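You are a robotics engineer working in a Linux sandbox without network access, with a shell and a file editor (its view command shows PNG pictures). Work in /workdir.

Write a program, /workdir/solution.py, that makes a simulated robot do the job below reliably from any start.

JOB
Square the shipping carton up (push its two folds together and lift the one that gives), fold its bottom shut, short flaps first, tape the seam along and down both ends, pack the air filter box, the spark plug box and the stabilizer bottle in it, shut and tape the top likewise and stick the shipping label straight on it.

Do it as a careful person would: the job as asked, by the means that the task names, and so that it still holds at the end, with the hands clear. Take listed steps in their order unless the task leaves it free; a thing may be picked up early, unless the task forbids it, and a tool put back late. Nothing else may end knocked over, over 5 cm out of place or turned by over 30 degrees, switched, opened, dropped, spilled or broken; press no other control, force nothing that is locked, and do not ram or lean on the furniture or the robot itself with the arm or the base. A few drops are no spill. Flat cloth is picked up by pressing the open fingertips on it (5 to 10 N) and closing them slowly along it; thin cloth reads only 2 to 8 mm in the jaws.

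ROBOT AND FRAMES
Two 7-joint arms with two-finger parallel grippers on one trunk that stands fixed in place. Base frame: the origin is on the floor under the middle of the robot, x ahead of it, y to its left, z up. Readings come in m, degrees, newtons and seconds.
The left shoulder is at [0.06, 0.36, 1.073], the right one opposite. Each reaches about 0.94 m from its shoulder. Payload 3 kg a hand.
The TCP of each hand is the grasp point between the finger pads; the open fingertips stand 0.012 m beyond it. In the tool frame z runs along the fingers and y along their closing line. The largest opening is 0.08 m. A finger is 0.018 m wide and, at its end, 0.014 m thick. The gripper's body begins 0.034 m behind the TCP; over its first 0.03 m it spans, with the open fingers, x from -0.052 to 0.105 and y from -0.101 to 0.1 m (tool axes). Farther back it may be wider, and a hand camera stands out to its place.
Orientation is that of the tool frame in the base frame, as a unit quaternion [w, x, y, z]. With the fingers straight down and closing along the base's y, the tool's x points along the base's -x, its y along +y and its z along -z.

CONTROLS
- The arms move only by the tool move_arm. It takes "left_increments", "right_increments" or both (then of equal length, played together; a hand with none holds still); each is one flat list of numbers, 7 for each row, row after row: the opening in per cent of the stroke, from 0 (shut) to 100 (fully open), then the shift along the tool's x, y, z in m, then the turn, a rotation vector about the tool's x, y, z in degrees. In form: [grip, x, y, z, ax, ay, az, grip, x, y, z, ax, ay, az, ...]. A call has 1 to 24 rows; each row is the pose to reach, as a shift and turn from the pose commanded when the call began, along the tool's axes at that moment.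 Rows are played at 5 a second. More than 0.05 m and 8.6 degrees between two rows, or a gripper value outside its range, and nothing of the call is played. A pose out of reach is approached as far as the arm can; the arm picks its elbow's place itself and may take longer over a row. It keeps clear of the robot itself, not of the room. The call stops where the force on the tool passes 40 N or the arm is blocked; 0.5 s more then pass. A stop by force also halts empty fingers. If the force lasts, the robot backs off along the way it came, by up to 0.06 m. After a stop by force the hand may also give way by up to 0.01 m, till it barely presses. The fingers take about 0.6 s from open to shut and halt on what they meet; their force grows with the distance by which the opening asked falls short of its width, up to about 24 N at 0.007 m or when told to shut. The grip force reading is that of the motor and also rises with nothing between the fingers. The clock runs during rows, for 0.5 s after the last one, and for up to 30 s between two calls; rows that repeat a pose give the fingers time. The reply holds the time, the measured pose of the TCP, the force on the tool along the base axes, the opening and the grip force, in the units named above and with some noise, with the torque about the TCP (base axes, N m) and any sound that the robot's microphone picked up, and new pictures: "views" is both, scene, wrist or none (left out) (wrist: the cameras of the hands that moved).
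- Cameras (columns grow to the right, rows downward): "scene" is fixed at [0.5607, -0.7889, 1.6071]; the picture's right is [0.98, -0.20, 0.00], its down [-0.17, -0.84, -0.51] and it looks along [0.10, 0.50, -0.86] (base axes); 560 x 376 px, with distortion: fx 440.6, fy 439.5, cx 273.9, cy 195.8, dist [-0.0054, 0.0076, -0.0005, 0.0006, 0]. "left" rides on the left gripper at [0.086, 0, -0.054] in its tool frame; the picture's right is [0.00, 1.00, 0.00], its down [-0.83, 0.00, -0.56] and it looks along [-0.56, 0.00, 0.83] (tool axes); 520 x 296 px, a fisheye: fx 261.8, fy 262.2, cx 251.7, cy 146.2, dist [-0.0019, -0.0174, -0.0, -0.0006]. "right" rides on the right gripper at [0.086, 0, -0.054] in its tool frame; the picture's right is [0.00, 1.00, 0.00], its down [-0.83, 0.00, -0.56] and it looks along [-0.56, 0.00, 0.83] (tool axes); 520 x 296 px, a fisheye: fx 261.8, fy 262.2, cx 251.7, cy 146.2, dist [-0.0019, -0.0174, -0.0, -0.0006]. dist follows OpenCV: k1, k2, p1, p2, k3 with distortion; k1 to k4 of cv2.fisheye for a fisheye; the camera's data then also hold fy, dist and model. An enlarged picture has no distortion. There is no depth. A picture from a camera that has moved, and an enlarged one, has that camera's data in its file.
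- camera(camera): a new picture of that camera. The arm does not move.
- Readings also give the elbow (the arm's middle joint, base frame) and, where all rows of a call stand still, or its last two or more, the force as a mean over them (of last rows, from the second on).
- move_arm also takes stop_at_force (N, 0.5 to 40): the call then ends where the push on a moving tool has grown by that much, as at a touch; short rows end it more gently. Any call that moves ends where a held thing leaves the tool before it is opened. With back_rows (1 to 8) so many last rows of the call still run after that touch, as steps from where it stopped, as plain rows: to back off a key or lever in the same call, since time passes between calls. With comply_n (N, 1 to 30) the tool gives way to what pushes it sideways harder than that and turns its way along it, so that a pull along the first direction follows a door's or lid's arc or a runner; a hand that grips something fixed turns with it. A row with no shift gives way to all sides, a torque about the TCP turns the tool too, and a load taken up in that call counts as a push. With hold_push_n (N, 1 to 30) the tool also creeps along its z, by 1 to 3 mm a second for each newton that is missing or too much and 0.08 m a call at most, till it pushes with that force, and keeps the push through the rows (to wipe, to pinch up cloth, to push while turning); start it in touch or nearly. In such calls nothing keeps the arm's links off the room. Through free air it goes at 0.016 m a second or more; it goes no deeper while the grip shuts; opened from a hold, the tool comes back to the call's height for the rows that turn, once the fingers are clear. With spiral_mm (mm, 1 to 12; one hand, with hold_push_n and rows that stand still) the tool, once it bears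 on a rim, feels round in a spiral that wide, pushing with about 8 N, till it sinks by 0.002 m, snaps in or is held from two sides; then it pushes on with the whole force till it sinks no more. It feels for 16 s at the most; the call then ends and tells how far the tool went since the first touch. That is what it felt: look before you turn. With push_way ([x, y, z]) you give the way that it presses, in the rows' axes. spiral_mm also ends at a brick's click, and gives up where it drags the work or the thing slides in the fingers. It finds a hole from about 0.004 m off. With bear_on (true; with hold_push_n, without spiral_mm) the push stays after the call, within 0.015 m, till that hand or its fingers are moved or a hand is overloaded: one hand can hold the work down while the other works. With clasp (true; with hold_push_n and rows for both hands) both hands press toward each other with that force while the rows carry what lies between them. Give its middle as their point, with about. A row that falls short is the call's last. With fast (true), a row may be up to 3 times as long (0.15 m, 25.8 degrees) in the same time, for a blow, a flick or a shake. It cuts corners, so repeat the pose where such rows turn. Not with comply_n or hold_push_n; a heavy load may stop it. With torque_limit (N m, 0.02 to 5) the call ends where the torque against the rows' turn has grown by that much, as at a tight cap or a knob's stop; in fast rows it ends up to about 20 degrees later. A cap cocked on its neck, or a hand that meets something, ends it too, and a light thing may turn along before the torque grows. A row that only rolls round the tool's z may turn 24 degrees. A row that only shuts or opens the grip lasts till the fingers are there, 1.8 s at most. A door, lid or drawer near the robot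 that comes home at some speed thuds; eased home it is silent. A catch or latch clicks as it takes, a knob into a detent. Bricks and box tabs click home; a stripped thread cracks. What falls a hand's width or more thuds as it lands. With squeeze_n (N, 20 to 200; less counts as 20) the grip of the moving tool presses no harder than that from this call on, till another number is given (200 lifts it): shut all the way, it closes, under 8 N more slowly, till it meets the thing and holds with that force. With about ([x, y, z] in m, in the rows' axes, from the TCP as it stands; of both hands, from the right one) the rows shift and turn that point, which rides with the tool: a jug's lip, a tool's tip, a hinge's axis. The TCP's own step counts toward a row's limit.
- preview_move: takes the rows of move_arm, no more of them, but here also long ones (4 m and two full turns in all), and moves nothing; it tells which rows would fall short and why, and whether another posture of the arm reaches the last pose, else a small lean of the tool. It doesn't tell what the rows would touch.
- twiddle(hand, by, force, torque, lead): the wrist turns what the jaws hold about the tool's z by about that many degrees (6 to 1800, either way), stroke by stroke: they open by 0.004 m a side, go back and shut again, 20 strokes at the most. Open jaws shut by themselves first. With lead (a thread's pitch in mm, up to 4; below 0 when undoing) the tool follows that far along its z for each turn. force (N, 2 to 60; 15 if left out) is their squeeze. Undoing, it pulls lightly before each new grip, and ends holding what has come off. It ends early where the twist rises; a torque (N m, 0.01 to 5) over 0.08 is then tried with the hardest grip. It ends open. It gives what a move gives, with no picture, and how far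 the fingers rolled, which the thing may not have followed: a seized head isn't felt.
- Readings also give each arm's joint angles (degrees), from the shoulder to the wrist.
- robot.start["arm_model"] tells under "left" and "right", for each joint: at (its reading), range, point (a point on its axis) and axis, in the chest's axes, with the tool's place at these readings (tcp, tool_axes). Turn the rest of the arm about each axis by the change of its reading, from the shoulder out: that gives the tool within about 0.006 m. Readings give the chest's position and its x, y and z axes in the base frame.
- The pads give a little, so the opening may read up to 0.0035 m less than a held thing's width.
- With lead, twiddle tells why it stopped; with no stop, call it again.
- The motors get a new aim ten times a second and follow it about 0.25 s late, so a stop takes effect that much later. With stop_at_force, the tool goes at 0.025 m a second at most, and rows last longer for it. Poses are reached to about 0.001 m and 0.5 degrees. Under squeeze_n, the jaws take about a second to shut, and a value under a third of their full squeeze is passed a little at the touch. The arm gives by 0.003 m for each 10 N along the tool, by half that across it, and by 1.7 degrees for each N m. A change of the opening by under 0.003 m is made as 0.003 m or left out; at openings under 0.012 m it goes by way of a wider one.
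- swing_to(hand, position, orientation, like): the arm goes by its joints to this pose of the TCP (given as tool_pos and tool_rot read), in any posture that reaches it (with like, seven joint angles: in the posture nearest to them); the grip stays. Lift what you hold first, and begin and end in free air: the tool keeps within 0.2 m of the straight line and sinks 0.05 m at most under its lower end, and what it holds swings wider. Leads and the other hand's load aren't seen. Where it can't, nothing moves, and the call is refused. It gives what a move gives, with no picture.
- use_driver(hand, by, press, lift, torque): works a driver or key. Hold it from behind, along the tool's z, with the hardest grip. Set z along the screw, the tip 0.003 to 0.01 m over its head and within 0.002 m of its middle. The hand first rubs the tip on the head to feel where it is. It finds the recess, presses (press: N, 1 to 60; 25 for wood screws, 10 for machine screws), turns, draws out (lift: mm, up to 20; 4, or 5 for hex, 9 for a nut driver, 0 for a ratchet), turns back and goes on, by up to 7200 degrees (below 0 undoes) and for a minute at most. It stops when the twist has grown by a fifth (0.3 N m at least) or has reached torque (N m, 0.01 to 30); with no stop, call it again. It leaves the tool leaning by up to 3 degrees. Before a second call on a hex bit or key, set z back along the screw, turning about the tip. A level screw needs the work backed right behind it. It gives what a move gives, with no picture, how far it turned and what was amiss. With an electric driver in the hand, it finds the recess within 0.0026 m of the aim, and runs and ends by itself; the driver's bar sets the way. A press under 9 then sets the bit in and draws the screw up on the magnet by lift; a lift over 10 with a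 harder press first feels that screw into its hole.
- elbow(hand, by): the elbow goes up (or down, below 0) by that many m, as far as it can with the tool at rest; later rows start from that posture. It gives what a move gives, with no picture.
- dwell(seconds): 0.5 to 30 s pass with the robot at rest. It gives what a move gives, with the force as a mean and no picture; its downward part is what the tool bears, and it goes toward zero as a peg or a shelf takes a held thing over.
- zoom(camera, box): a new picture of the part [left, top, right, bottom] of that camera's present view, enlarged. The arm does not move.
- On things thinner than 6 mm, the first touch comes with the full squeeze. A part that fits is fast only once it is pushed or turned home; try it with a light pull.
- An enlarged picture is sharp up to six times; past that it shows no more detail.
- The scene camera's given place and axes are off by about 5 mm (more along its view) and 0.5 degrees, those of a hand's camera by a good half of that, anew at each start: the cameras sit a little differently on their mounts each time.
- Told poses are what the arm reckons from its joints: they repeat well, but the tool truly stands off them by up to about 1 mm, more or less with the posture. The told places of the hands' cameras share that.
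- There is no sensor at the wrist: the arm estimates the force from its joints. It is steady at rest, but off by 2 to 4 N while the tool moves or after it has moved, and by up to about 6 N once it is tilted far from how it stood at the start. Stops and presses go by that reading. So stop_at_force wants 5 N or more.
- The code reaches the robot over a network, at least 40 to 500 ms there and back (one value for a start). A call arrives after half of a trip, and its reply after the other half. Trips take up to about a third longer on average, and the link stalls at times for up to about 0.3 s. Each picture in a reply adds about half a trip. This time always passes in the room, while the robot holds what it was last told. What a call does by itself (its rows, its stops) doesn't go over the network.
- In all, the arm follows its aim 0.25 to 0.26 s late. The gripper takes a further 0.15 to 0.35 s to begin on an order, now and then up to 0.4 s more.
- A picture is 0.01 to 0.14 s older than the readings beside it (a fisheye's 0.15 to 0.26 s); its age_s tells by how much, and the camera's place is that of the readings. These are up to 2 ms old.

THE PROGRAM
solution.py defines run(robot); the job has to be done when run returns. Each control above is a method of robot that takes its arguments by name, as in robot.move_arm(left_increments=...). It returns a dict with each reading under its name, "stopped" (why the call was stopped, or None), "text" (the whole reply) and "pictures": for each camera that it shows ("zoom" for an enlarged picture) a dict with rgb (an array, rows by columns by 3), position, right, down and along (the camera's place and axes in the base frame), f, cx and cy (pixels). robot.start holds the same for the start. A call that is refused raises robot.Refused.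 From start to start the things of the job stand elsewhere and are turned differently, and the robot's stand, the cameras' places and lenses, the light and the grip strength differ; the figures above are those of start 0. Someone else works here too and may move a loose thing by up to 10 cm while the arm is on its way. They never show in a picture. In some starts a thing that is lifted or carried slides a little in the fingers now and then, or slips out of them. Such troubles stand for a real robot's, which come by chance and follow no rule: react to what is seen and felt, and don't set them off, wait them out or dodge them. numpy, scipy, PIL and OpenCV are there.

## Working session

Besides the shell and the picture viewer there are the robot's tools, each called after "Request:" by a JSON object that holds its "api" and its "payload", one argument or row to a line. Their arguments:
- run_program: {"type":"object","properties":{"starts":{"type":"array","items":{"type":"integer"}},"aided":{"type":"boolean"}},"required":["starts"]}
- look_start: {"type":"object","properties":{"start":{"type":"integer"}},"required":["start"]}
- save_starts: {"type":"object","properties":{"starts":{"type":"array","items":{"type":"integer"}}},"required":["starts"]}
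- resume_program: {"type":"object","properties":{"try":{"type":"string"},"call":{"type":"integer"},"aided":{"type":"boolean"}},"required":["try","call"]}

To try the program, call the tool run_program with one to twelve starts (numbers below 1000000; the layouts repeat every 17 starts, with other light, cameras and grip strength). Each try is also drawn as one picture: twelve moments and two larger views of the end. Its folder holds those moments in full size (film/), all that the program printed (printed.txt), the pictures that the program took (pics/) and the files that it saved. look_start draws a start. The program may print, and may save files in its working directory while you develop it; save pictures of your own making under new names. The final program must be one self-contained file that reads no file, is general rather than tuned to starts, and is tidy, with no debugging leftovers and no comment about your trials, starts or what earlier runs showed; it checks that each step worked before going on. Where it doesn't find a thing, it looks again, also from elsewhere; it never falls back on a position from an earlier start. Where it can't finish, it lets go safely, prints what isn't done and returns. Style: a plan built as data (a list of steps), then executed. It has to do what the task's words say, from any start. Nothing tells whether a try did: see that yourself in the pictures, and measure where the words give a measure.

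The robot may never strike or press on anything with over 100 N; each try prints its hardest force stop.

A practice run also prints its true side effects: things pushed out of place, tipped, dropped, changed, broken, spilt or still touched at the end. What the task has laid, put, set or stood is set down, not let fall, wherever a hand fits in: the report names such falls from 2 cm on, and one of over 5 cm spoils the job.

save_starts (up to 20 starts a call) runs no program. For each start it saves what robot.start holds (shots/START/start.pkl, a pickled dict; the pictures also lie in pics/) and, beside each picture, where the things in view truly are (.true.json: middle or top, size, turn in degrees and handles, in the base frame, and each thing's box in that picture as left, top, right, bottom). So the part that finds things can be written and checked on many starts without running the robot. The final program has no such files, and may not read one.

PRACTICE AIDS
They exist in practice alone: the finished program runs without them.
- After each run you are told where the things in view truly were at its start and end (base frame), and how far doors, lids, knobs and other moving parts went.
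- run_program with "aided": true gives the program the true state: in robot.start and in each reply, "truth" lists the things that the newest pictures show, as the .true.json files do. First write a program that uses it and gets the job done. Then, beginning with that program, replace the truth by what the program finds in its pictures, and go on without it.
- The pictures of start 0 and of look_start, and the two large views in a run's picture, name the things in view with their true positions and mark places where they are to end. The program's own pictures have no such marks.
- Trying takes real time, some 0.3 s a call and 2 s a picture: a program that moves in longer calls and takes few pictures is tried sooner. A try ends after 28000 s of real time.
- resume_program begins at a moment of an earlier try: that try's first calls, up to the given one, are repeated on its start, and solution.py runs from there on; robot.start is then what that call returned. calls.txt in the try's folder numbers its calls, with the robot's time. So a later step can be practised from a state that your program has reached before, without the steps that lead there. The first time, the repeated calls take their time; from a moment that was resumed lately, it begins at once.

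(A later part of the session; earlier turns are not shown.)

```bash
cd /workdir && cat src/h_moves.py src/j_bench.py
```

```text
# ---------------------------------------------------------------- strokes of the hands

# Waypoints for one hand or both, in m and degrees a row, with rows of rest at the end.  A push of
# `limit` N means a jam; a stroke with `gauge` presses the fingertips on the table to feel its height.
Stroke = namedtuple("Stroke", "left right step turn hold limit gauge", defaults=[None, None, 0.018, 8, 1, None, False])


def pair(sides, pose_for, stages, **pace):
    """A stroke through some stages in which each hand works on its own side of the carton."""
    return Stroke(*([pose_for(k, *np.atleast_1d(stage)) for stage in stages] for k in sides), **pace)


def path_of(hand, strokes):
    return [pose for stroke in strokes for pose in getattr(stroke, hand) or ()]


def edge_at(point, R, grip):
    """The pose that puts the fingertips' edge on the camera's side at a point."""
    return Pose(point - R @ FINGERTIP, R, grip)


def way(carton, to, lift):
    """The carton on its way to another place or stance, so far over the table."""
    over = [carton.posed(pose.p, pose.R).pose for pose in [carton.pose] + interpolate(carton.pose, to.pose, 12)]
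    return [shifted(pose, lift * Z) for pose in over] + over[-1:]


def carried(pose, carton, to, lift):
    return [compose(stage, relative(carton.pose, pose)) for stage in way(carton, to, lift)]


def dragging(carton, to):
    """Both fingertips of the right hand press on the flat carton and slide it along."""
    press = Pose(at_height(carton.c + 0.02 * carton.a, TABLE + 0.019), level(carton.yaw + 90) @ DOWN, 100)
    path = carried(press, carton, to, 0)
    return [Stroke(right=[shifted(press, 0.02 * Z)]), Stroke(right=[press], step=0.005, hold=2),
            Stroke(right=path, step=0.012, turn=3), Stroke(right=[shifted(path[-1], 0.04 * Z)])]


# By the walls' angle: the left hand's lean, its height on the wall, and how far the carton slides along.
RISING = np.array([(20, 10, 0.004, 0), (26, 15, 0.0055, 0), (32, 22, 0.0075, 0.005), (40, 30, 0.01, 0.01),
                   (48, 38, 0.013, 0.02), (56, 45, 0.016, 0.03), (64, 52, 0.024, 0.04), (72, 58, 0.032, 0.05),
                   (80, 64, 0.04, 0.05), (90, 70, 0.045, 0.05)])


def squared(carton):
    slide = RISING[-1, 3] - np.interp(carton.skew, RISING[:, 0], RISING[:, 3])
    return lying(carton.wall(2) + slide * carton.a, carton.yaw, 90)


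def squaring(carton, to):
    """Push the folds together, lift the right one and bend the walls past square, so that they stay."""
    a = carton.a
    left_fold, right_fold = (at_height(carton.wall(2), TABLE) + along * a for along in (-0.11, 0.26))

    def edge(k, point, lean):
        out = (-a, a)[k]
        return edge_at(point, aim(-blend(Z, out, lean), -out), 60)

    def flat(k, inward, up):
        if k == 0:
            return edge(0, left_fold + inward * a + (0.003 + up) * Z, 8)
        return edge(1, right_fold - inward * a + (0.0088 + up) * Z, 12)

    def rising(k, angle, out=0.0, up=0.0):
        lean, height, slide = (np.interp(angle, RISING[:, 0], column) for column in RISING.T[1:])
        middle, wall = at_height(to.c, TABLE + 0.0035 + up) + (slide - RISING[-1, 3]) * a, blend(a, Z, angle)
        if k == 0:
            point = middle - (0.107 + out) * a + (height - 0.0035) / wall[2] * wall + CARD * blend(Z, -a, angle)
            return edge(0, point, lean)
        return edge(1, middle + (0.11 + out) * a + 0.15 * wall - (0.006 * Z if angle > 50 else 0.002 * a), 12)

    if carton.skew < 12:
        start = [pair((0, 1), flat, [(-0.008, 0.012)]),
                 Stroke([flat(0, -0.008, -0.003)], [flat(1, -0.008, -0.0076)], step=0.004, hold=2, gauge=True),
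                 pair((0, 1), flat, [(-0.008, 0)], step=0.004, hold=2),
                 pair((0, 1), flat, [(0.015, 0)], step=0.002, hold=2),
                 Stroke(right=[flat(1, 0.015, 0.03)], step=0.003)]
    else:
        start = [pair((0, 1), rising, [(max(20, carton.skew), 0.02, 0.003)])]
    aside = rising(0, 90, 0.12, 0.15)._replace(R=rising(0, 50).R)
    return start + [
        pair((0, 1), rising, [angle for angle in RISING[:, 0] if angle > min(carton.skew, 89)], step=0.008),
        Stroke(left=[rising(0, 90, 0.03, 0.02), aside], step=0.03),
        Stroke(right=[rising(1, angle) for angle in (100, 110, 120, 130)], step=0.008, hold=8),
        Stroke(right=[rising(1, angle, 0.03, 0.02) for angle in (130, 110, 90)], step=0.012),
        Stroke(right=[rising(1, 90, 0.06, 0.05)])]


def clasping(carton, to, sides, offset, camera):
    """Clasp two opposite walls between the hands and tip the carton over."""
    def hold(k, away):
        out = carton.outward(k)
        return edge_at(carton.wall(k) + offset + (CARD + away) * out, aim(-blend(out, camera, 13), camera), 50)

    tight, loose, clear = ([carried(hold(k, away), carton, to, 0.012) for k in sides] for away in (-0.0045, 0.02, 0.035))
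    return [pair(sides, hold, [0.02]), pair(sides, hold, [-0.0045], step=0.006, hold=2),
            Stroke(*(path[:1] for path in tight), step=0.006),
            Stroke(*(path[1:-1] for path in tight), step=0.01, turn=4),
            Stroke(*(path[-1:] for path in tight), step=0.004, hold=2),
            Stroke(*([near[-1], shifted(far[-1], 0.04 * Z)] for near, far in zip(loose, clear)))]


def edge_pinch(carton, k, angle, grip, aside=0.0, slant=0):
    """The jaws over the free edge of a long flap, the camera toward -a and slanted that way."""
    hinge, along, normal = carton.flap(k, angle)
    p = hinge + (FLAP - 0.014) * along + CARD / 2 * normal + aside * carton.a
    return Pose(p, aim(-blend(along, -carton.a, slant), -carton.a), grip)


def by_the_flap(carton, to, hand, lift, aside, slant):
    """Carry the carton by its -n long flap."""
    pinch = edge_pinch(carton, 2, carton.flaps[2], 50, aside, slant)
    path = carried(gripping(pinch, 0), carton, to, lift)
    loose = gripping(path[-1], 50)
    return [Stroke(**{hand: poses}, **pace) for poses, pace in (
        ([backed(pinch, 0.045)], {}), ([pinch], {}), ([gripping(pinch, 0)], dict(hold=5)),
        (path[:-1], dict(turn=5)), (path[-1:], dict(step=0.006)), ([loose], dict(hold=4)), ([backed(loose, 0.05)], {}))]


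def carrying(carton, to):
    """Bring the carton to another place or stance in the way that its present stance allows."""
    if carton.skew < 12:
        return dragging(carton, to)
    if abs(carton.n[2]) > 0.9:
        return clasping(carton, to, SHORT, 0.03 * carton.n + 0.018 * carton.u, blend(carton.n, carton.u, 54))
    if carton.u[2] < -0.9:
        return clasping(carton, to, LONG, -0.055 * carton.a - 0.012 * carton.u, blend(-carton.u, -carton.a, 40))
    if abs(carton.a[2]) > 0.9:
        return by_the_flap(carton, to, "left", 0.012, -0.06, 35)
    return by_the_flap(carton, to, "right", 0.002, 0, 0)


def pushing(carton, k, angle, radius, lean, camera):
    """The open hand leaning outward, its inmost fingertip corners on a flap's outer face."""
    hinge, along, normal = carton.flap(k, angle)
    out = carton.outward(k)
    R = aim(-blend(Z, out, lean), camera)
    corners = np.array([(x, side * y, z) for side in (-1, 1) if side * R[:, 1] @ out < 0.1
                        for x in (-.009, .009) for y in (0.04, 0.054) for z in (0.0123, 0)]) @ R.T
    heights = corners @ normal
    weights = np.exp((heights.min() - heights) / 0.001)
    spot = weights @ corners / weights.sum()
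    return Pose(hinge + radius * along - spot + (CARD + spot @ normal - heights.min()) * normal, R, 100)


def creasing_short(carton, _):
    """Push both short flaps far inward and hold them there, so that they spring back to shut."""
    def push(k, angle, out=0.0, up=0.0):
        radius, lean = np.interp(angle, [0, 60, 135], [0.062, 0.05, 0.04]), np.interp(angle, [-45, 0, 135], [62, 45, 25])
        return shifted(pushing(carton, k, angle, radius, lean, -carton.n), out * carton.outward(k) + up * Z - 0.015 * carton.n)

    first = carton.flaps[:2].min() - 8
    return [pair(SHORT, push, [(first, 0.03, 0.01)]), pair(SHORT, push, np.linspace(first, 135, 14), step=0.01),
            pair(SHORT, push, [141, 147], step=0.004, hold=75),
            pair(SHORT, push, [135, 115, 100, 80, 60, (40, 0.02, 0.03)])]


def creasing_long(carton, _):
    """Push both long flaps down on the short ones; they spring back half way."""
    def push(k, angle, away=0.0):
        radius, lean = np.interp(angle, [0, 76], [0.06, 0.05]), np.interp(angle, [-30, 0, 76], [55, 50, 40])
        return shifted(pushing(carton, k, angle, radius, lean, carton.outward(k)), away * (carton.outward(k) + Z))

    first = carton.flaps[2:].min() - 12
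    return [pair((3, 2), push, [(first, 0.01)]), pair((3, 2), push, [first, first + 20], step=0.008),
            pair((3, 2), push, np.linspace(first + 20, 84, 9), step=0.005, hold=0, limit=24),
            pair((3, 2), push, [84], hold=40), pair((3, 2), push, [60, 40, 25, (25, 0.03)])]


def spreading(carton, sides, widest):
    """Bend two opposite flaps outward with the fingertips, from within."""
    def press(k, angle, back=0.0):
        hinge, along, _ = carton.flap(k, angle)
        out = carton.outward(k)
        return backed(edge_at(hinge + 0.058 * along, aim(-blend(Z, out, 25), out), 60), back)

    first = carton.flaps[list(sides)].max() + 14
    return [pair(sides, press, [(first, 0.05)]), pair(sides, press, [first], step=0.015),
            pair(sides, press, np.linspace(first, widest, 9), step=0.01, hold=10),
            pair(sides, press, [*np.linspace(widest, -15, 6), (-15, 0.05)], step=0.015)]


def spreading_short(carton, _):
    return spreading(carton, SHORT, -82)


def spreading_long(carton, _):
    return spreading(carton, (3, 2), -88)


def raising_long(carton, _):
    """Pinch both spread long flaps and roll them up again."""
    def pinch(k, share, grip, back=0.0):
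        angle = carton.flaps[k] + share * (-2 - carton.flaps[k])
        return backed(edge_pinch(carton, k, angle, grip, *((0.068, 0), (-0.068, 20))[k - 2]), back)

    return [pair((3, 2), pinch, [(0, 50, 0.045)]), pair((3, 2), pinch, [(0, 50)]),
            pair((3, 2), pinch, [(0, 0)], hold=5),
            pair((3, 2), pinch, [(share, 0) for share in np.linspace(0, 1, 7)], turn=5, hold=8),
            pair((3, 2), pinch, [(0.75, 0)], turn=5), pair((3, 2), pinch, [(0.75, 50)], hold=4),
            pair((3, 2), pinch, [(0.75, 50, 0.05)])]


def straddling(carton):
    """The left hand brings both long flaps down, one fingertip on each, near the -a end."""
    def pose(angle, half, press=0.0):
        c, s = cos_sin(angle)
        height = HALF[2] + ((HALF[1] - half) * c + CARD) / s - press
        R = aim(-blend(Z, -carton.a, 35), -carton.a)
        return edge_at(carton.c - 0.07 * carton.a + height * Z, R, grip_for(2 * half))

    return [Stroke([pose(30, 0.04, -0.02)]),
            Stroke([pose(*stage) for stage in ((30, 0.04), (40, 0.04), (50, 0.036), (60, 0.03), (75, 0.022),
                                               (90, 0.018), (90, 0.018, 0.008))], step=0.006)]


def holding_down(carton, press):
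    """Both left fingertips on the +n long flap beside the tape's lane, the hand leaning away from it."""
    point = carton.c - 0.02 * carton.a + 0.055 * carton.n + (OUTER[2] - press) * Z
    return edge_at(point, aim(-blend(Z, carton.n, 45), carton.n), 100)


GUN_GRASP = Pose(np.array([-0.041, -0.0155, 0.004]), DOWN, 0)


def rolling(carton, along, height, tilt):
    """The gun's frame with it upright in the lane, its roller so far toward -a and over the top."""
    G = frame(blend(-Z, -carton.a, tilt), blend(carton.a, -Z, tilt))
    return Pose(carton.c - along * carton.a + (OUTER[2] + 0.002 + height) * Z - G @ ROLLER, G)


def pressing(carton, along, tilt, force):
    """As rolling, with the roller on the top, allowing for how the arm gives."""
    stiff, soft = blend(-Z, -carton.a, tilt + 11.5), blend(carton.a, -Z, tilt + 11.5)
    return shifted(rolling(carton, along, 0.01, tilt), -force * (0.00036 * stiff[2] * stiff + 0.0018 * soft[2] * soft))


def taping(carton, _):
    """In outline, where the hands go while they tape."""
    lane = [(-0.14, 0.03, -10), (-0.14, -0.045, -10), (-0.114, 0.005, -10), (0.1, 0.005, -15), (0.13, 0.005, -45),
            (0.125, -0.052, -60), (0.125, -0.052, -38), (0.15, 0.04, -45)]
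    return straddling(carton) + [Stroke([holding_down(carton, 0)], [compose(rolling(carton, *at), GUN_GRASP) for at in lane])]


# Where each good is let go: along the carton, over the table, and the hand's roll in degrees.
SLOTS = {AIR_FILTER: (-0.025, 0.053, -20), SPARK_PLUG: (0.038, 0.053, 25), BOTTLE: (0.01, 0.0795, 0)}


def lowering(carton, along, height, roll, lean=18, across=-0.008):
    """The right hand in the open carton, its camera over the -n wall."""
    p = at_height(carton.c, TABLE + height) + along * carton.a + across * carton.n
    return Pose(p, rot(-carton.n, roll) @ aim(-blend(Z, carton.n, lean), -carton.n), 60)


def packing(carton, _):
    """In outline, where the right hand goes while it packs."""
    return [Stroke(right=[lowering(carton, *slot) for slot in SLOTS.values()])]


def label_place(carton):
    return carton.c + OUTER[2] * Z + 0.036 * carton.n


def laying(carton):
    """The left hand lets the hanging label's far edge down on the top, and then the rest of it."""
    far = label_place(carton) + 0.054 * carton.a
    return [Pose(far - back * carton.a + height * Z, aim(blend(carton.a, -Z, pitch), -carton.n), 0)
            for back, height, pitch in ((0.077, 0.1, 32), (0.077, 0.07, 32), (0.088, 0.052, 34),
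                                        (0.096, 0.036, 40), (0.097, 0.026, 46), (0.097, 0.022, 46))]


def labelling(carton, _):
    """In outline, where the left hand goes while it lays the label."""
    return [Stroke(laying(carton))]


# ---------------------------------------------------------------- keeping track of the table

PARKED = {"left": Pose(np.array([0.42, 0.42, 1.08]), DOWN, 100), "right": Pose(np.array([0.42, -0.62, 1.08]), DOWN, 100)}
# x, y, z and twist of the stops from which each hand's camera surveys the table
SURVEY = {"right": [(0.53, -0.33, 1.08, 0), (0.64, -0.15, 1.02, -70), (0.68, -0.52, 1.02, 70), (0.62, -0.56, 1.0, 0)],
          "left": [(0.56, -0.22, 1.03, 15), (0.66, -0.06, 1.02, -80), (0.64, 0.06, 1.0, 0)]}
SURE_OF_THING, SURE_OF_CARTON = 0.7, 0.45


def looking(target, towards, distance, dip):
    """The hand whose camera looks at a target from so far, toward a bearing and down by an angle."""
    R = aim(blend(heading(towards), -Z, dip + 34), -heading(towards))
    return Pose(target - distance * blend(heading(towards), -Z, dip) - R @ [0.086, 0, -0.054], R, 100)


class Bench:
    """What is known of the table, kept up to date with the hands' cameras."""

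    def __init__(self, rig):
        self.rig = rig
        self.mounts = {hand: np.zeros(6) for hand in HANDS}
        self.carton, self.front = None, None
        self.things, self.packed = {}, {}

    def solids(self, *without):
        return [solid for name, thing in self.things.items() if name not in without for solid in thing.solids()]

    def obstacles(self, *without):
        return self.solids(*without) + (self.carton.bulk() if self.carton else [])

    def park(self, hand):
        if np.linalg.norm(self.rig.told[hand].p - PARKED[hand].p) > 0.01:
            self.rig.travel(hand, PARKED[hand], self.obstacles())

    def go(self, hand, pose, then=()):
        """Take one hand to a pose, after parking the other one if that is in its way."""
        points = [self.rig.outline(hand, stage) for stage in densify([pose, *then])]
        beyond = (pose.p[1] - self.rig.told[OTHER[hand]].p[1]) * (1 if hand == "right" else -1)
        if beyond > -0.15 or clearance(np.vstack(points), self.rig.other_hand(hand)) < 0.04:
            self.park(OTHER[hand])
        self.rig.travel(hand, pose, self.obstacles(), then)

    def view(self, hand, pose=None):
        if pose:
            self.go(hand, pose)
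        picture = self.rig.call("camera", camera=hand)["pictures"][hand]
        return View(picture, gripping(self.rig.pose(hand), grip_for(self.rig.gap(hand))), self.mounts[hand],
                    self.rig.other_hand(hand))

    def survey(self):
        """Find the flat carton, the table's edge and the other things, and how the cameras sit on the hands."""
        self.carton, self.things = None, {}
        offset = np.random.default_rng(int(self.rig.reading["clock"])).uniform(-0.03, 0.03, 3) * [1, 1, 0]
        views = []
        for hand, stops in SURVEY.items():
            self.park(OTHER[hand])
            views += [self.view(hand, Pose(np.array(stop[:3]) + offset, level(stop[3]) @ DOWN, 100)) for stop in stops]
        _, flat = find_carton(views, [lying(SHARED + [0.04, -0.07, 0], -90, 2)], (0.16, 0.22), 50)

        def model(v):
            self.mounts["left"][:], self.mounts["right"][:] = v[3:9], v[9:]
            return flat.moved(*v[:3]).solids()

        best = fit(views, model, np.zeros(15), [0.02, 0.02, 5] + ([0.003] * 3 + [0.0055] * 3) * 2,
                   reaches=(9, 7, 5, 3, 2, 2), noise=4)
        shares = [agreement([view], model(best)) for view in views]
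        require(all(share > 0.35 for share, count in shares if count > 60), "the flat carton is not clearly seen")
        self.carton = flat.moved(*best[:3]).changed(skew=2)
        self.front = table_front([view.behind(self.carton.solids()) for view in views])
        likeness, leaflet = find(LEAFLET, views, [np.array([1.05, -0.3, TABLE + 0.04])])
        if likeness > SURE_OF_THING:
            self.things[LEAFLET] = leaflet
        for name in (FEEDER, GUN, *GOODS):
            self.seek(name, views)

    def confirm(self, name, views):
        """Whether the pictures show a thing about where it is thought to be; its place is then corrected."""
        views = [view.behind(self.obstacles(name)) for view in views]
        match = snapped(views, self.things[name])
        if match.likeness(views) > SURE_OF_THING:
            self.things[name] = match
        return self.things[name] is match

    def locate(self, name, views):
        """Whether the pictures show a thing anywhere on the table."""
        if name in self.things and self.confirm(name, views):
            return True
        views = [view.behind(self.obstacles(name)) for view in views]
        likeness, match = find(name, views, coloured_places(name, views))
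        if likeness > SURE_OF_THING:
            self.things[name] = match
        return likeness > SURE_OF_THING

    def seek(self, name, views=()):
        """Find a thing in the given pictures, or else look for it: where it was, and then all over the table."""
        if views and self.locate(name, views):
            return
        last = self.things[name].c if name in self.things else at_height(SHARED, TABLE)
        targets = [np.array([x, y, TABLE]) for x in (0.62, 0.82) for y in (-0.7, -0.48, -0.26, -0.04, 0.18)]
        for target in sorted([last] + targets, key=lambda target: np.linalg.norm(target - last)):
            hand = HANDS[int(target[1] < -0.1)]
            pose = looking(at_height(target, TABLE), bearing(target - self.rig.arms[hand].shoulder), 0.4, 54)
            while clearance(self.rig.outline(hand, pose), self.obstacles()) < 0.03:
                pose = shifted(pose, 0.03 * Z)
            if self.locate(name, [self.view(hand, pose)]):
                return
        raise Trouble(f"the {name} is not to be seen")

    def look(self, *guesses):
        """Find the carton, which should be in one of the guessed states, from both sides; gives the pictures."""
        self.carton, before = guesses[0], self.carton
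        for attempt, (aside, distance) in enumerate(((60, 0.48), (35, 0.55), (80, 0.5))):
            for hand, towards in zip(HANDS, (-aside, aside)):
                self.rig.travel(hand, looking(guesses[0].c, towards, distance, 44), self.obstacles() + before.bulk())
            views = [self.view(hand).behind(self.solids()) for hand in HANDS]
            share, carton = fitted_carton(views, guesses[0])
            if share < SURE_OF_CARTON + 0.1:
                share, carton = max((share, carton), find_carton(views, guesses, 0.13, 45), key=lambda match: match[0])
            if share > SURE_OF_CARTON:
                self.carton = carton
                return views
        raise Trouble("the carton is not clearly seen")
```

```bash
cd /workdir && cat src/k_job.py
```

```text
# ---------------------------------------------------------------- taking hold of things

# The hand's pose in the frame of the thing, with the opening to come with; the width between the jaws; the lean.
Grasp = namedtuple("Grasp", "pose width lean")
PACKING_LEAN = 16


def grasps(thing):
    """The ways to take a good from above, the best first."""
    body, top = thing.solids()[0], thing.skin()[:, 2].max()
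    flat = [k for k in range(3) if abs(body.R[2, k]) < 0.5]
    if body.round and flat == [0, 1]:
        lines = [(heading(turn), 0.025, top - 0.004, 0) for turn in range(0, 180, 20)]
    else:
        lines = [(body.R[:, k], 2 * body.half[j], top - 0.012 if body.round else top + 0.002, body.half[k] - 0.018)
                 for k, j in (flat, flat[::-1]) if body.half[j] < 0.035 and not (body.round and j == 2)]
    ways = itertools.product((0, 0.9, -0.9), (PACKING_LEAN, 0, -16, 32), (0.024, 0.012), lines, (1, -1))
    return [Grasp(relative(thing.pose, Pose(at_height(body.c, z) + share * slack * line,
                                            aim(-blend(Z, -sign * line, lean), sign * line), grip_for(width + spare))),
                  width, lean + 100 * share)
            for share, lean, spare, (line, width, z, slack), sign in ways if slack > 0 or not share]


# ---------------------------------------------------------------- the job

class Packer:
    """Carries out the steps of the plan."""

    def __init__(self, robot):
        self.rig = Rig(robot)
        self.bench = Bench(self.rig)
        self.places, self.sweeps, self.held = {}, {}, {}

    def survey(self, _):
        self.bench.survey()

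    def arrange(self, _):
        """Choose a place for each step with the carton, and move the goods out of the way."""
        steps = [step for step in PLAN if step.strokes]
        carton = self.bench.carton
        for i, step in enumerate(steps):
            if step.strokes is carrying:
                last = next((j for j in range(i + 1, len(steps)) if steps[j].strokes is carrying), len(steps))
                self.places[step] = Station(self.bench, carton, steps[i:last + 1]).best_place()
            to = self.outcome(step, carton)
            if not any(earlier.action is Packer.pack for earlier in steps[:i]):
                self.sweeps[step] = sweep(step.strokes(carton, to), carton, to)
            carton = to
        self.make_room(np.vstack(list(self.sweeps.values())), 0.018)

    def outcome(self, step, carton):
        """How the carton should be after a step."""
        return carton.posed(self.places[step].c, self.places[step].M) if step in self.places else step.after(carton)

    # ---- loose things

    def fits(self, hand, thing, grasp, *ignored):
        """Whether a hand has the room and the reach for a grasp."""
        pose = compose(thing.pose, grasp.pose)
        points = placed(hand_shape(pose.grip), pose)
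        return (self.rig.arms[hand].stretch(pose.p, pose.R[:, 2]) < STRETCH - 0.005 and points[:, 2].min() > TABLE + 0.004
                and clearance(np.vstack([points, points + 0.04 * Z]), self.bench.solids(thing.name, *ignored)) > 0.004
                and clearance(points, self.bench.carton.bulk() * ("carton" not in ignored)) > 0.006
                and self.rig.best_ease(hand, [shifted(pose, 0.07 * Z), pose]) > 9)

    def packing_grasp(self, thing, *ignored):
        return next((grasp for grasp in grasps(thing)
                     if grasp.lean == PACKING_LEAN and self.fits("right", thing, grasp, *ignored)), None)

    def relay(self, name, keep_clear, must_suit=False):
        """A hand, a grasp and a free place to move a good to, if there are any."""
        thing, front = self.bench.things[name], self.bench.front
        ways = list(itertools.islice(((hand, grasp) for grasp in grasps(thing) for hand in HANDS
                                      if self.fits(hand, thing, grasp)), 6))
        shoulder = self.rig.arms["right"].shoulder
        places = [thing.moved(x - thing.c[0], y - thing.c[1], turn)
                  for x in np.arange(front + 0.03, 0.89, 0.025) for y in np.arange(-0.5, 0.23, 0.025)
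                  for turn in (0, 45, -45, 90, -90)] * bool(ways)
        places.sort(key=lambda place: np.linalg.norm(place.c - thing.c) + angle_between(place.M, thing.M) / 900
                    + 4 * max(np.linalg.norm((place.c - shoulder)[:2]) - 0.76, 0))
        others = self.bench.solids(name)
        for place in places:
            points = np.vstack([rim(solid) for solid in place.solids()])
            if (points[:, 0].min() > front + 0.01 and clearance(points, others) > 0.035
                    and clearance(keep_clear, place.solids()) > 0.025
                    and (not must_suit or self.packing_grasp(place))):
                for hand, grasp in ways:
                    if self.fits(hand, place, grasp):
                        return hand, grasp, place
        return None

    def move_good(self, name, keep_clear, must_suit=False):
        """Move a good to a free place; or, if it is hemmed in, its nearest neighbour first."""
        things = self.bench.things
        for good in sorted(things.keys() & GOODS, key=lambda good: np.linalg.norm(things[good].c - things[name].c)):
            if way_out := self.relay(good, keep_clear, must_suit and good == name):
                hand, grasp, place = way_out
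                self.take(hand, good, grasp)
                self.put(hand, shifted(compose(place.pose, grasp.pose), 0.0005 * Z))
                self.bench.seek(good, [self.bench.view(hand)])
                return
            keep_clear = np.vstack([keep_clear, [things[name].c + 0.09 * heading(turn) for turn in range(0, 360, 20)]])
        raise Trouble(f"the {name} cannot be moved")

    def make_room(self, points, margin):
        """Move the goods that lie near the points; True if there were any."""
        things, moves = self.bench.things, 0
        while near := [name for name in GOODS if name in things and clearance(points, things[name].solids()) < margin]:
            require(moves < 6, f"the {near[0]} stays in the way")
            self.move_good(near[0], np.vstack([points, *self.sweeps.values()]))
            moves += 1
        return moves > 0

    def take(self, hand, name, grasp, lift=0.06):
        rig, bench = self.rig, self.bench
        planned = compose(bench.things[name].pose, grasp.pose)
        bench.go(hand, shifted(planned, 0.07 * Z), [planned])
        views = [bench.view(hand)]
        if not bench.confirm(name, views):
            bench.seek(name, views)
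            raise Trouble(f"the {name} was not where it had been")
        pose = compose(bench.things[name].pose, grasp.pose)
        rig.move(**{hand: [shifted(pose, 0.06 * Z), shifted(pose, 0.025 * Z)]}, hold=0)
        require(not rig.move(**{hand: pose}, step=0.005, stop_at_force=9), f"the hand met something at the {name}")
        rig.set_grip(0, hand)
        require(abs(rig.gap(hand) + 0.0015 - grasp.width) < 0.005, f"the {name} is not between the jaws")
        thing = bench.things.pop(name)
        self.held[hand] = thing, grasp
        rig.load[hand] = (thing.skin() - pose.p) @ pose.R
        rig.move(**{hand: shifted(rig.told[hand], lift * Z)}, step=0.012)

    def put(self, hand, pose, above=0.03, rise=0.07):
        """Set down what a hand holds, with the hand at a pose and opening to that pose's grip."""
        rig, shut = self.rig, gripping(pose, 0)
        if above:
            self.bench.go(hand, shifted(shut, above * Z), [shut])
            rig.move(**{hand: shifted(shut, 0.018 * Z)}, hold=0)
        rig.move(**{hand: shut}, step=0.005, stop_at_force=6)
        rig.set_grip(pose.grip, hand)
        self.drop_from_mind(hand)
        rig.move(**{hand: shifted(rig.told[hand], rise * Z)}, hold=2)

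    def drop_from_mind(self, hand):
        """Note that a hand no longer holds its thing, which is thought to be where it was let go."""
        thing, grasp = self.held.pop(hand)
        self.rig.load[hand] = np.zeros((0, 3))
        there = compose(self.rig.told[hand], relative(grasp.pose, Pose(0 * X, UPRIGHT)))
        turn = bearing((there.R @ thing.M.T)[:, 0])
        self.bench.things[thing.name] = thing.moved(*(there.p - thing.c)[:2], turn)

    def pack(self, step):
        bench, name = self.bench, step.subject
        if name not in bench.packed:
            for _ in range(3):
                if grasp := self.packing_grasp(bench.things[name]):
                    break
                self.move_good(name, np.vstack(list(self.sweeps.values())), True)
            require(grasp, f"the {name} cannot be taken up")
            self.take("right", name, grasp)
            pose = lowering(bench.carton, *SLOTS[name], *((PACKING_LEAN, -0.004) if name == BOTTLE else ()))
            self.put("right", gripping(pose, grip_for(grasp.width + 0.014)), 0.18, 0.18)
            bench.packed[name] = bench.things.pop(name)
        bench.view("right")

    # ---- the carton

    def play(self, strokes):
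        rig, lift = self.rig, dict.fromkeys(HANDS, 0.0)
        for stroke in strokes:
            paths = {hand: [shifted(pose, lift[hand] * Z) for pose in path] for hand, path in zip(HANDS, stroke) if path}
            guard = dict(stop_at_force=stroke.limit) if stroke.limit else {}
            require(not rig.move(**paths, step=stroke.step, turn=stroke.turn, hold=stroke.hold, **guard), "the flaps jam")
            for hand in paths if stroke.gauge else ():
                lift[hand] = np.clip(placed(fingers(60), rig.pose(hand))[:, 2].min() - TABLE, -0.002, 0.002)

    def perform(self, strokes):
        """Take the hands to where some strokes begin, and play them."""
        paths = {hand: path_of(hand, strokes) for hand in HANDS if path_of(hand, strokes)}
        for hand, path in paths.items():
            if len(paths) == 1:
                self.bench.go(hand, path[0], path)
            else:
                self.rig.travel(hand, path[0], self.bench.obstacles(), path)
        self.play(strokes[1:])

    def handle(self, step):
        """Carry the carton, or work on it where it stands."""
        bench = self.bench
        if not step.done(bench.carton, self.outcome(step, bench.carton)):
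            carton, to = bench.carton, self.outcome(step, bench.carton)
            strokes = step.strokes(carton, to)
            self.make_room(sweep(strokes, carton, to), 0.006)
            self.guesses = to, carton
            self.perform(strokes)
            bench.look(to, carton)
            require(step.done(bench.carton, to), "the carton is not as it should be")

    # ---- taping

    def feel(self, pose, way, force, most):
        """Move the right hand on from a pose in small steps till it pushes so hard; gives the shift."""
        rig, gone = self.rig, 0.0
        rig.move(right=pose, step=0.006, hold=3)
        idle = rig.force("right")
        while (push := (idle - rig.force("right")) @ way) < force:
            require(gone < most, "the tape gun does not meet the carton")
            gone += 0.003 if push < 1.5 else 0.0015
            rig.move(right=shifted(pose, gone * way), hold=3)
        return gone

    def run_tape(self, carton, grasp):
        """With the gun in the right hand: up the far wall, along the seam, down the near wall, and cut."""
        rig = self.rig

        def gun(along, height, tilt):
            return compose(rolling(carton, along, height, tilt), grasp)

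        self.perform(straddling(carton))
        carton = self.bench.carton = carton.folded(LONG, 90)
        rig.travel("right", gun(-0.14, 0.03, -10), self.bench.obstacles(), path_of("right", taping(carton, carton)))
        rig.move(right=gun(-0.14, -0.045, -10))
        wall = -0.131 + self.feel(gun(-0.131, -0.045, -10), -carton.a, 5, 0.025)
        rig.move(right=[gun(*at, -10) for at in ((wall, -0.022), (wall, -0.01), (wall + 0.003, 0), (wall + 0.009, 0.005),
                                                 (-0.1, 0.007), (-0.08, 0.006), (0, 0.006))], step=0.004)
        over, straddle = holding_down(carton, -0.02), rig.told["left"]
        rig.move(left=[shifted(straddle, 0.03 * Z), gripping(shifted(straddle, 0.04 * Z + 0.07 * carton.n), 100),
                       shifted(over, 0.04 * Z + 0.06 * carton.n), over])
        rig.move(left=holding_down(carton, 0.014), step=0.005)
        rig.move(right=[compose(pressing(carton, *at), grasp) for at in ((0.06, -10, 8), (0.1, -15, 7), (0.107, -15, 6))]
                 + [gun(0.118, 0.01, -25), gun(0.129, 0.006, -45), gun(0.131, -0.014, -60)], step=0.006, turn=3)
        wall = 0.133 - self.feel(gun(0.133, -0.028, -60), carton.a, 4.5, 0.02)
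        rig.heard = ""
        rig.move(right=gun(wall, -0.052, -60), step=0.004)
        for tilt in (-48, -42, -38, -34):
            rig.move(right=gun(wall, -0.052, tilt), step=0.004, turn=3, hold=2)
            if "snap" in rig.heard:
                break
        rig.move(right=[gun(0.15, -0.04, -45), gun(0.15, 0.05, -45)])
        rig.move(left=[over, shifted(over, 0.06 * Z + 0.06 * carton.n)])

    def slide_gun(self, to):
        """Pull or push the gun over the table by the end of its handle."""
        grasp = Grasp(Pose(GUN_GRASP.p - 0.085 * X, aim(-blend(Z, -X, 20), -X), 70), 0.022, 20)
        self.take("right", GUN, grasp, 0)
        pose = compose(to.pose, grasp.pose)
        self.rig.move(right=gripping(pose, 0), step=0.01, turn=3)
        self.put("right", pose, 0)

    def tape(self, step):
        bench, arm = self.bench, self.rig.arms["right"]
        grasp = Grasp(gripping(GUN_GRASP, 70), 0.022, 0)
        home = near = bench.things[GUN]
        while arm.stretch(compose(near.pose, grasp.pose).p, -Z) > STRETCH - 0.01:
            near = near.moved(*0.01 * unit((arm.shoulder - near.c)[:2]), 0)
        if near is not home:
            self.slide_gun(near)
        self.take("right", GUN, grasp)
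        self.run_tape(bench.carton, GUN_GRASP)
        self.put("right", shifted(compose(near.pose, grasp.pose), 0.001 * Z), 0.04)
        if near is not home:
            self.slide_gun(home)
        bench.look(bench.carton.folded(range(4), 90))
        bench.carton = step.after(bench.carton)

    # ---- the label

    def label(self, _):
        rig, bench = self.rig, self.bench
        bench.seek(FEEDER)
        feeder, carton = bench.things[FEEDER], bench.carton
        ahead = feeder.M[:, 0]
        pinch = Pose(feeder.c - 0.049 * ahead + 0.009 * Z, aim(blend(ahead, -Z, 32), -feeder.M[:, 1]), 40)
        bench.go("left", shifted(pinch, -0.05 * ahead), [pinch])
        bench.view("left")
        rig.move(left=pinch, step=0.008)
        rig.set_grip(0, "left")
        rig.move(left=[shifted(rig.told["left"], up * Z - back * ahead) for up, back in ((0.05, 0.025), (0.1, 0.1))], step=0.007)
        rig.load["left"] = np.array([[x, 0, 0.11] for x in (-0.04, 0.04)])
        bench.view("left")
        path = laying(carton)
        bench.go("left", path[0], path)
        rig.move(left=path, step=0.005, turn=3, hold=4)
        bench.view("right")
        rig.load["left"] = np.zeros((0, 3))
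        loose = gripping(shifted(path[-1], 0.003 * blend(Z, carton.a, 46)), 10)
        rig.move(left=loose, hold=5)
        rig.move(left=shifted(loose, -0.04 * blend(carton.a, -Z, 20)), step=0.005)
        bench.look(carton)
        press = [Pose(label_place(carton) + along * carton.a + (0.0123 + up) * Z, level(carton.yaw) @ DOWN, 25)
                 for along in (0, 0.038, -0.038) for up in (0.012, -0.003, -0.003, 0.012)]
        bench.go("right", shifted(press[0], 0.01 * Z), press)
        rig.move(right=press, step=0.005)
        bench.look(carton)

    def withdraw(self, _):
        for hand in HANDS:
            self.bench.park(hand)

    def recover(self):
        """Get the hands clear after trouble, and look at the table again."""
        rig, bench = self.rig, self.bench
        for hand in HANDS:
            rig.settle(hand)
            pose = rig.told[hand]
            if hand in self.held and rig.gap(hand) < self.held[hand][1].width - 0.008:
                self.drop_from_mind(hand)
            if hand not in self.held and pose.p[2] < TABLE + 0.29:
                pose = gripping(pose, max(pose.grip, grip_for(rig.gap(hand) + 0.02)))
                rig.move(**{hand: pose}, hold=4)
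                rig.move(**{hand: [backed(pose, 0.04), shifted(backed(pose, 0.04), 0.04 * Z)]}, step=0.01)
        for hand, (thing, grasp) in list(self.held.items()):
            rig.move(**{hand: shifted(rig.told[hand], 0.08 * Z)}, step=0.01)
            self.put(hand, shifted(compose(thing.pose, grasp.pose), 0.001 * Z))
        if bench.carton:
            bench.look(bench.carton, *getattr(self, "guesses", ()))


# ---------------------------------------------------------------- the plan

# For the steps with the carton: their strokes, the carton after them, and the test that they are done.
Step = namedtuple("Step", "goal action strokes after done subject", defaults=[None] * 4)
LYING, ACROSS, ALONG, TOPPLED = frame(-Y, Z), level(-90), level(0), frame(-Z, -Y)


def carry(goal, stance):
    return Step(goal, Packer.handle, carrying, lambda carton: carton.posed(carton.c, stance),
                lambda carton, to: np.linalg.norm(carton.c - to.c) < 0.012 and angle_between(carton.M, to.M) < 4)


def fold(goal, strokes, which, angle, least, most):
    return Step(goal, Packer.handle, strokes, lambda carton: carton.folded(which, angle),
                lambda carton, _: all(least <= carton.flaps[k] <= most for k in which))


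def closing(end):
    return [fold(f"fold the short {end} flaps in", creasing_short, SHORT, 88, 83, 110),
            carry(f"turn the carton to fold the long {end} flaps", ALONG),
            fold(f"fold the long {end} flaps over them", creasing_long, LONG, 45, 30, 100),
            Step(f"tape the {end} seam", Packer.tape, taping,
                 lambda carton: carton.folded(range(4), 90).reversed() if end == "bottom" else carton.folded(range(4), 90))]


PLAN = [
    Step("look the table over", Packer.survey),
    Step("clear a place to work", Packer.arrange),
    carry("lay the flat carton straight", LYING),
    Step("square the carton up", Packer.handle, squaring, squared, lambda carton, _: abs(carton.skew - 90) < 8),
    carry("stand it bottom up", ACROSS),
    *closing("bottom"),
    carry("tip it on one end", TOPPLED),
    carry("stand it on its bottom", ACROSS),
    fold("spread the short top flaps", spreading_short, SHORT, -43, -90, -25),
    carry("turn the carton for packing", ALONG),
    fold("spread the long top flaps", spreading_long, LONG, -47, -90, -36),
    *(Step(f"pack the {name}", Packer.pack, packing, lambda carton: carton, subject=name) for name in GOODS),
    fold("raise the long top flaps", raising_long, LONG, -15, -28, 8),
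    carry("turn the carton to fold the short top flaps", ACROSS),
    *closing("top"),
    Step("stick the label on", Packer.label, labelling, lambda carton: carton),
    Step("take the hands away", Packer.withdraw)]
ATTEMPTS = 4


def run(robot):
    packer = Packer(robot)
    for i, step in enumerate(PLAN):
        for attempt in range(ATTEMPTS):
            try:
                if attempt:
                    packer.recover()
                step.action(packer, step)
                break
            except Trouble as trouble:
                print(f"Trouble with '{step.goal}': {trouble}")
        else:
            with contextlib.suppress(Trouble):
                packer.recover()
            print("Not done:", "; ".join(step.goal for step in PLAN[i:]))
            return
        packer.sweeps.pop(step, None) if len(packer.sweeps) > 1 else None
    print("Done.")
```

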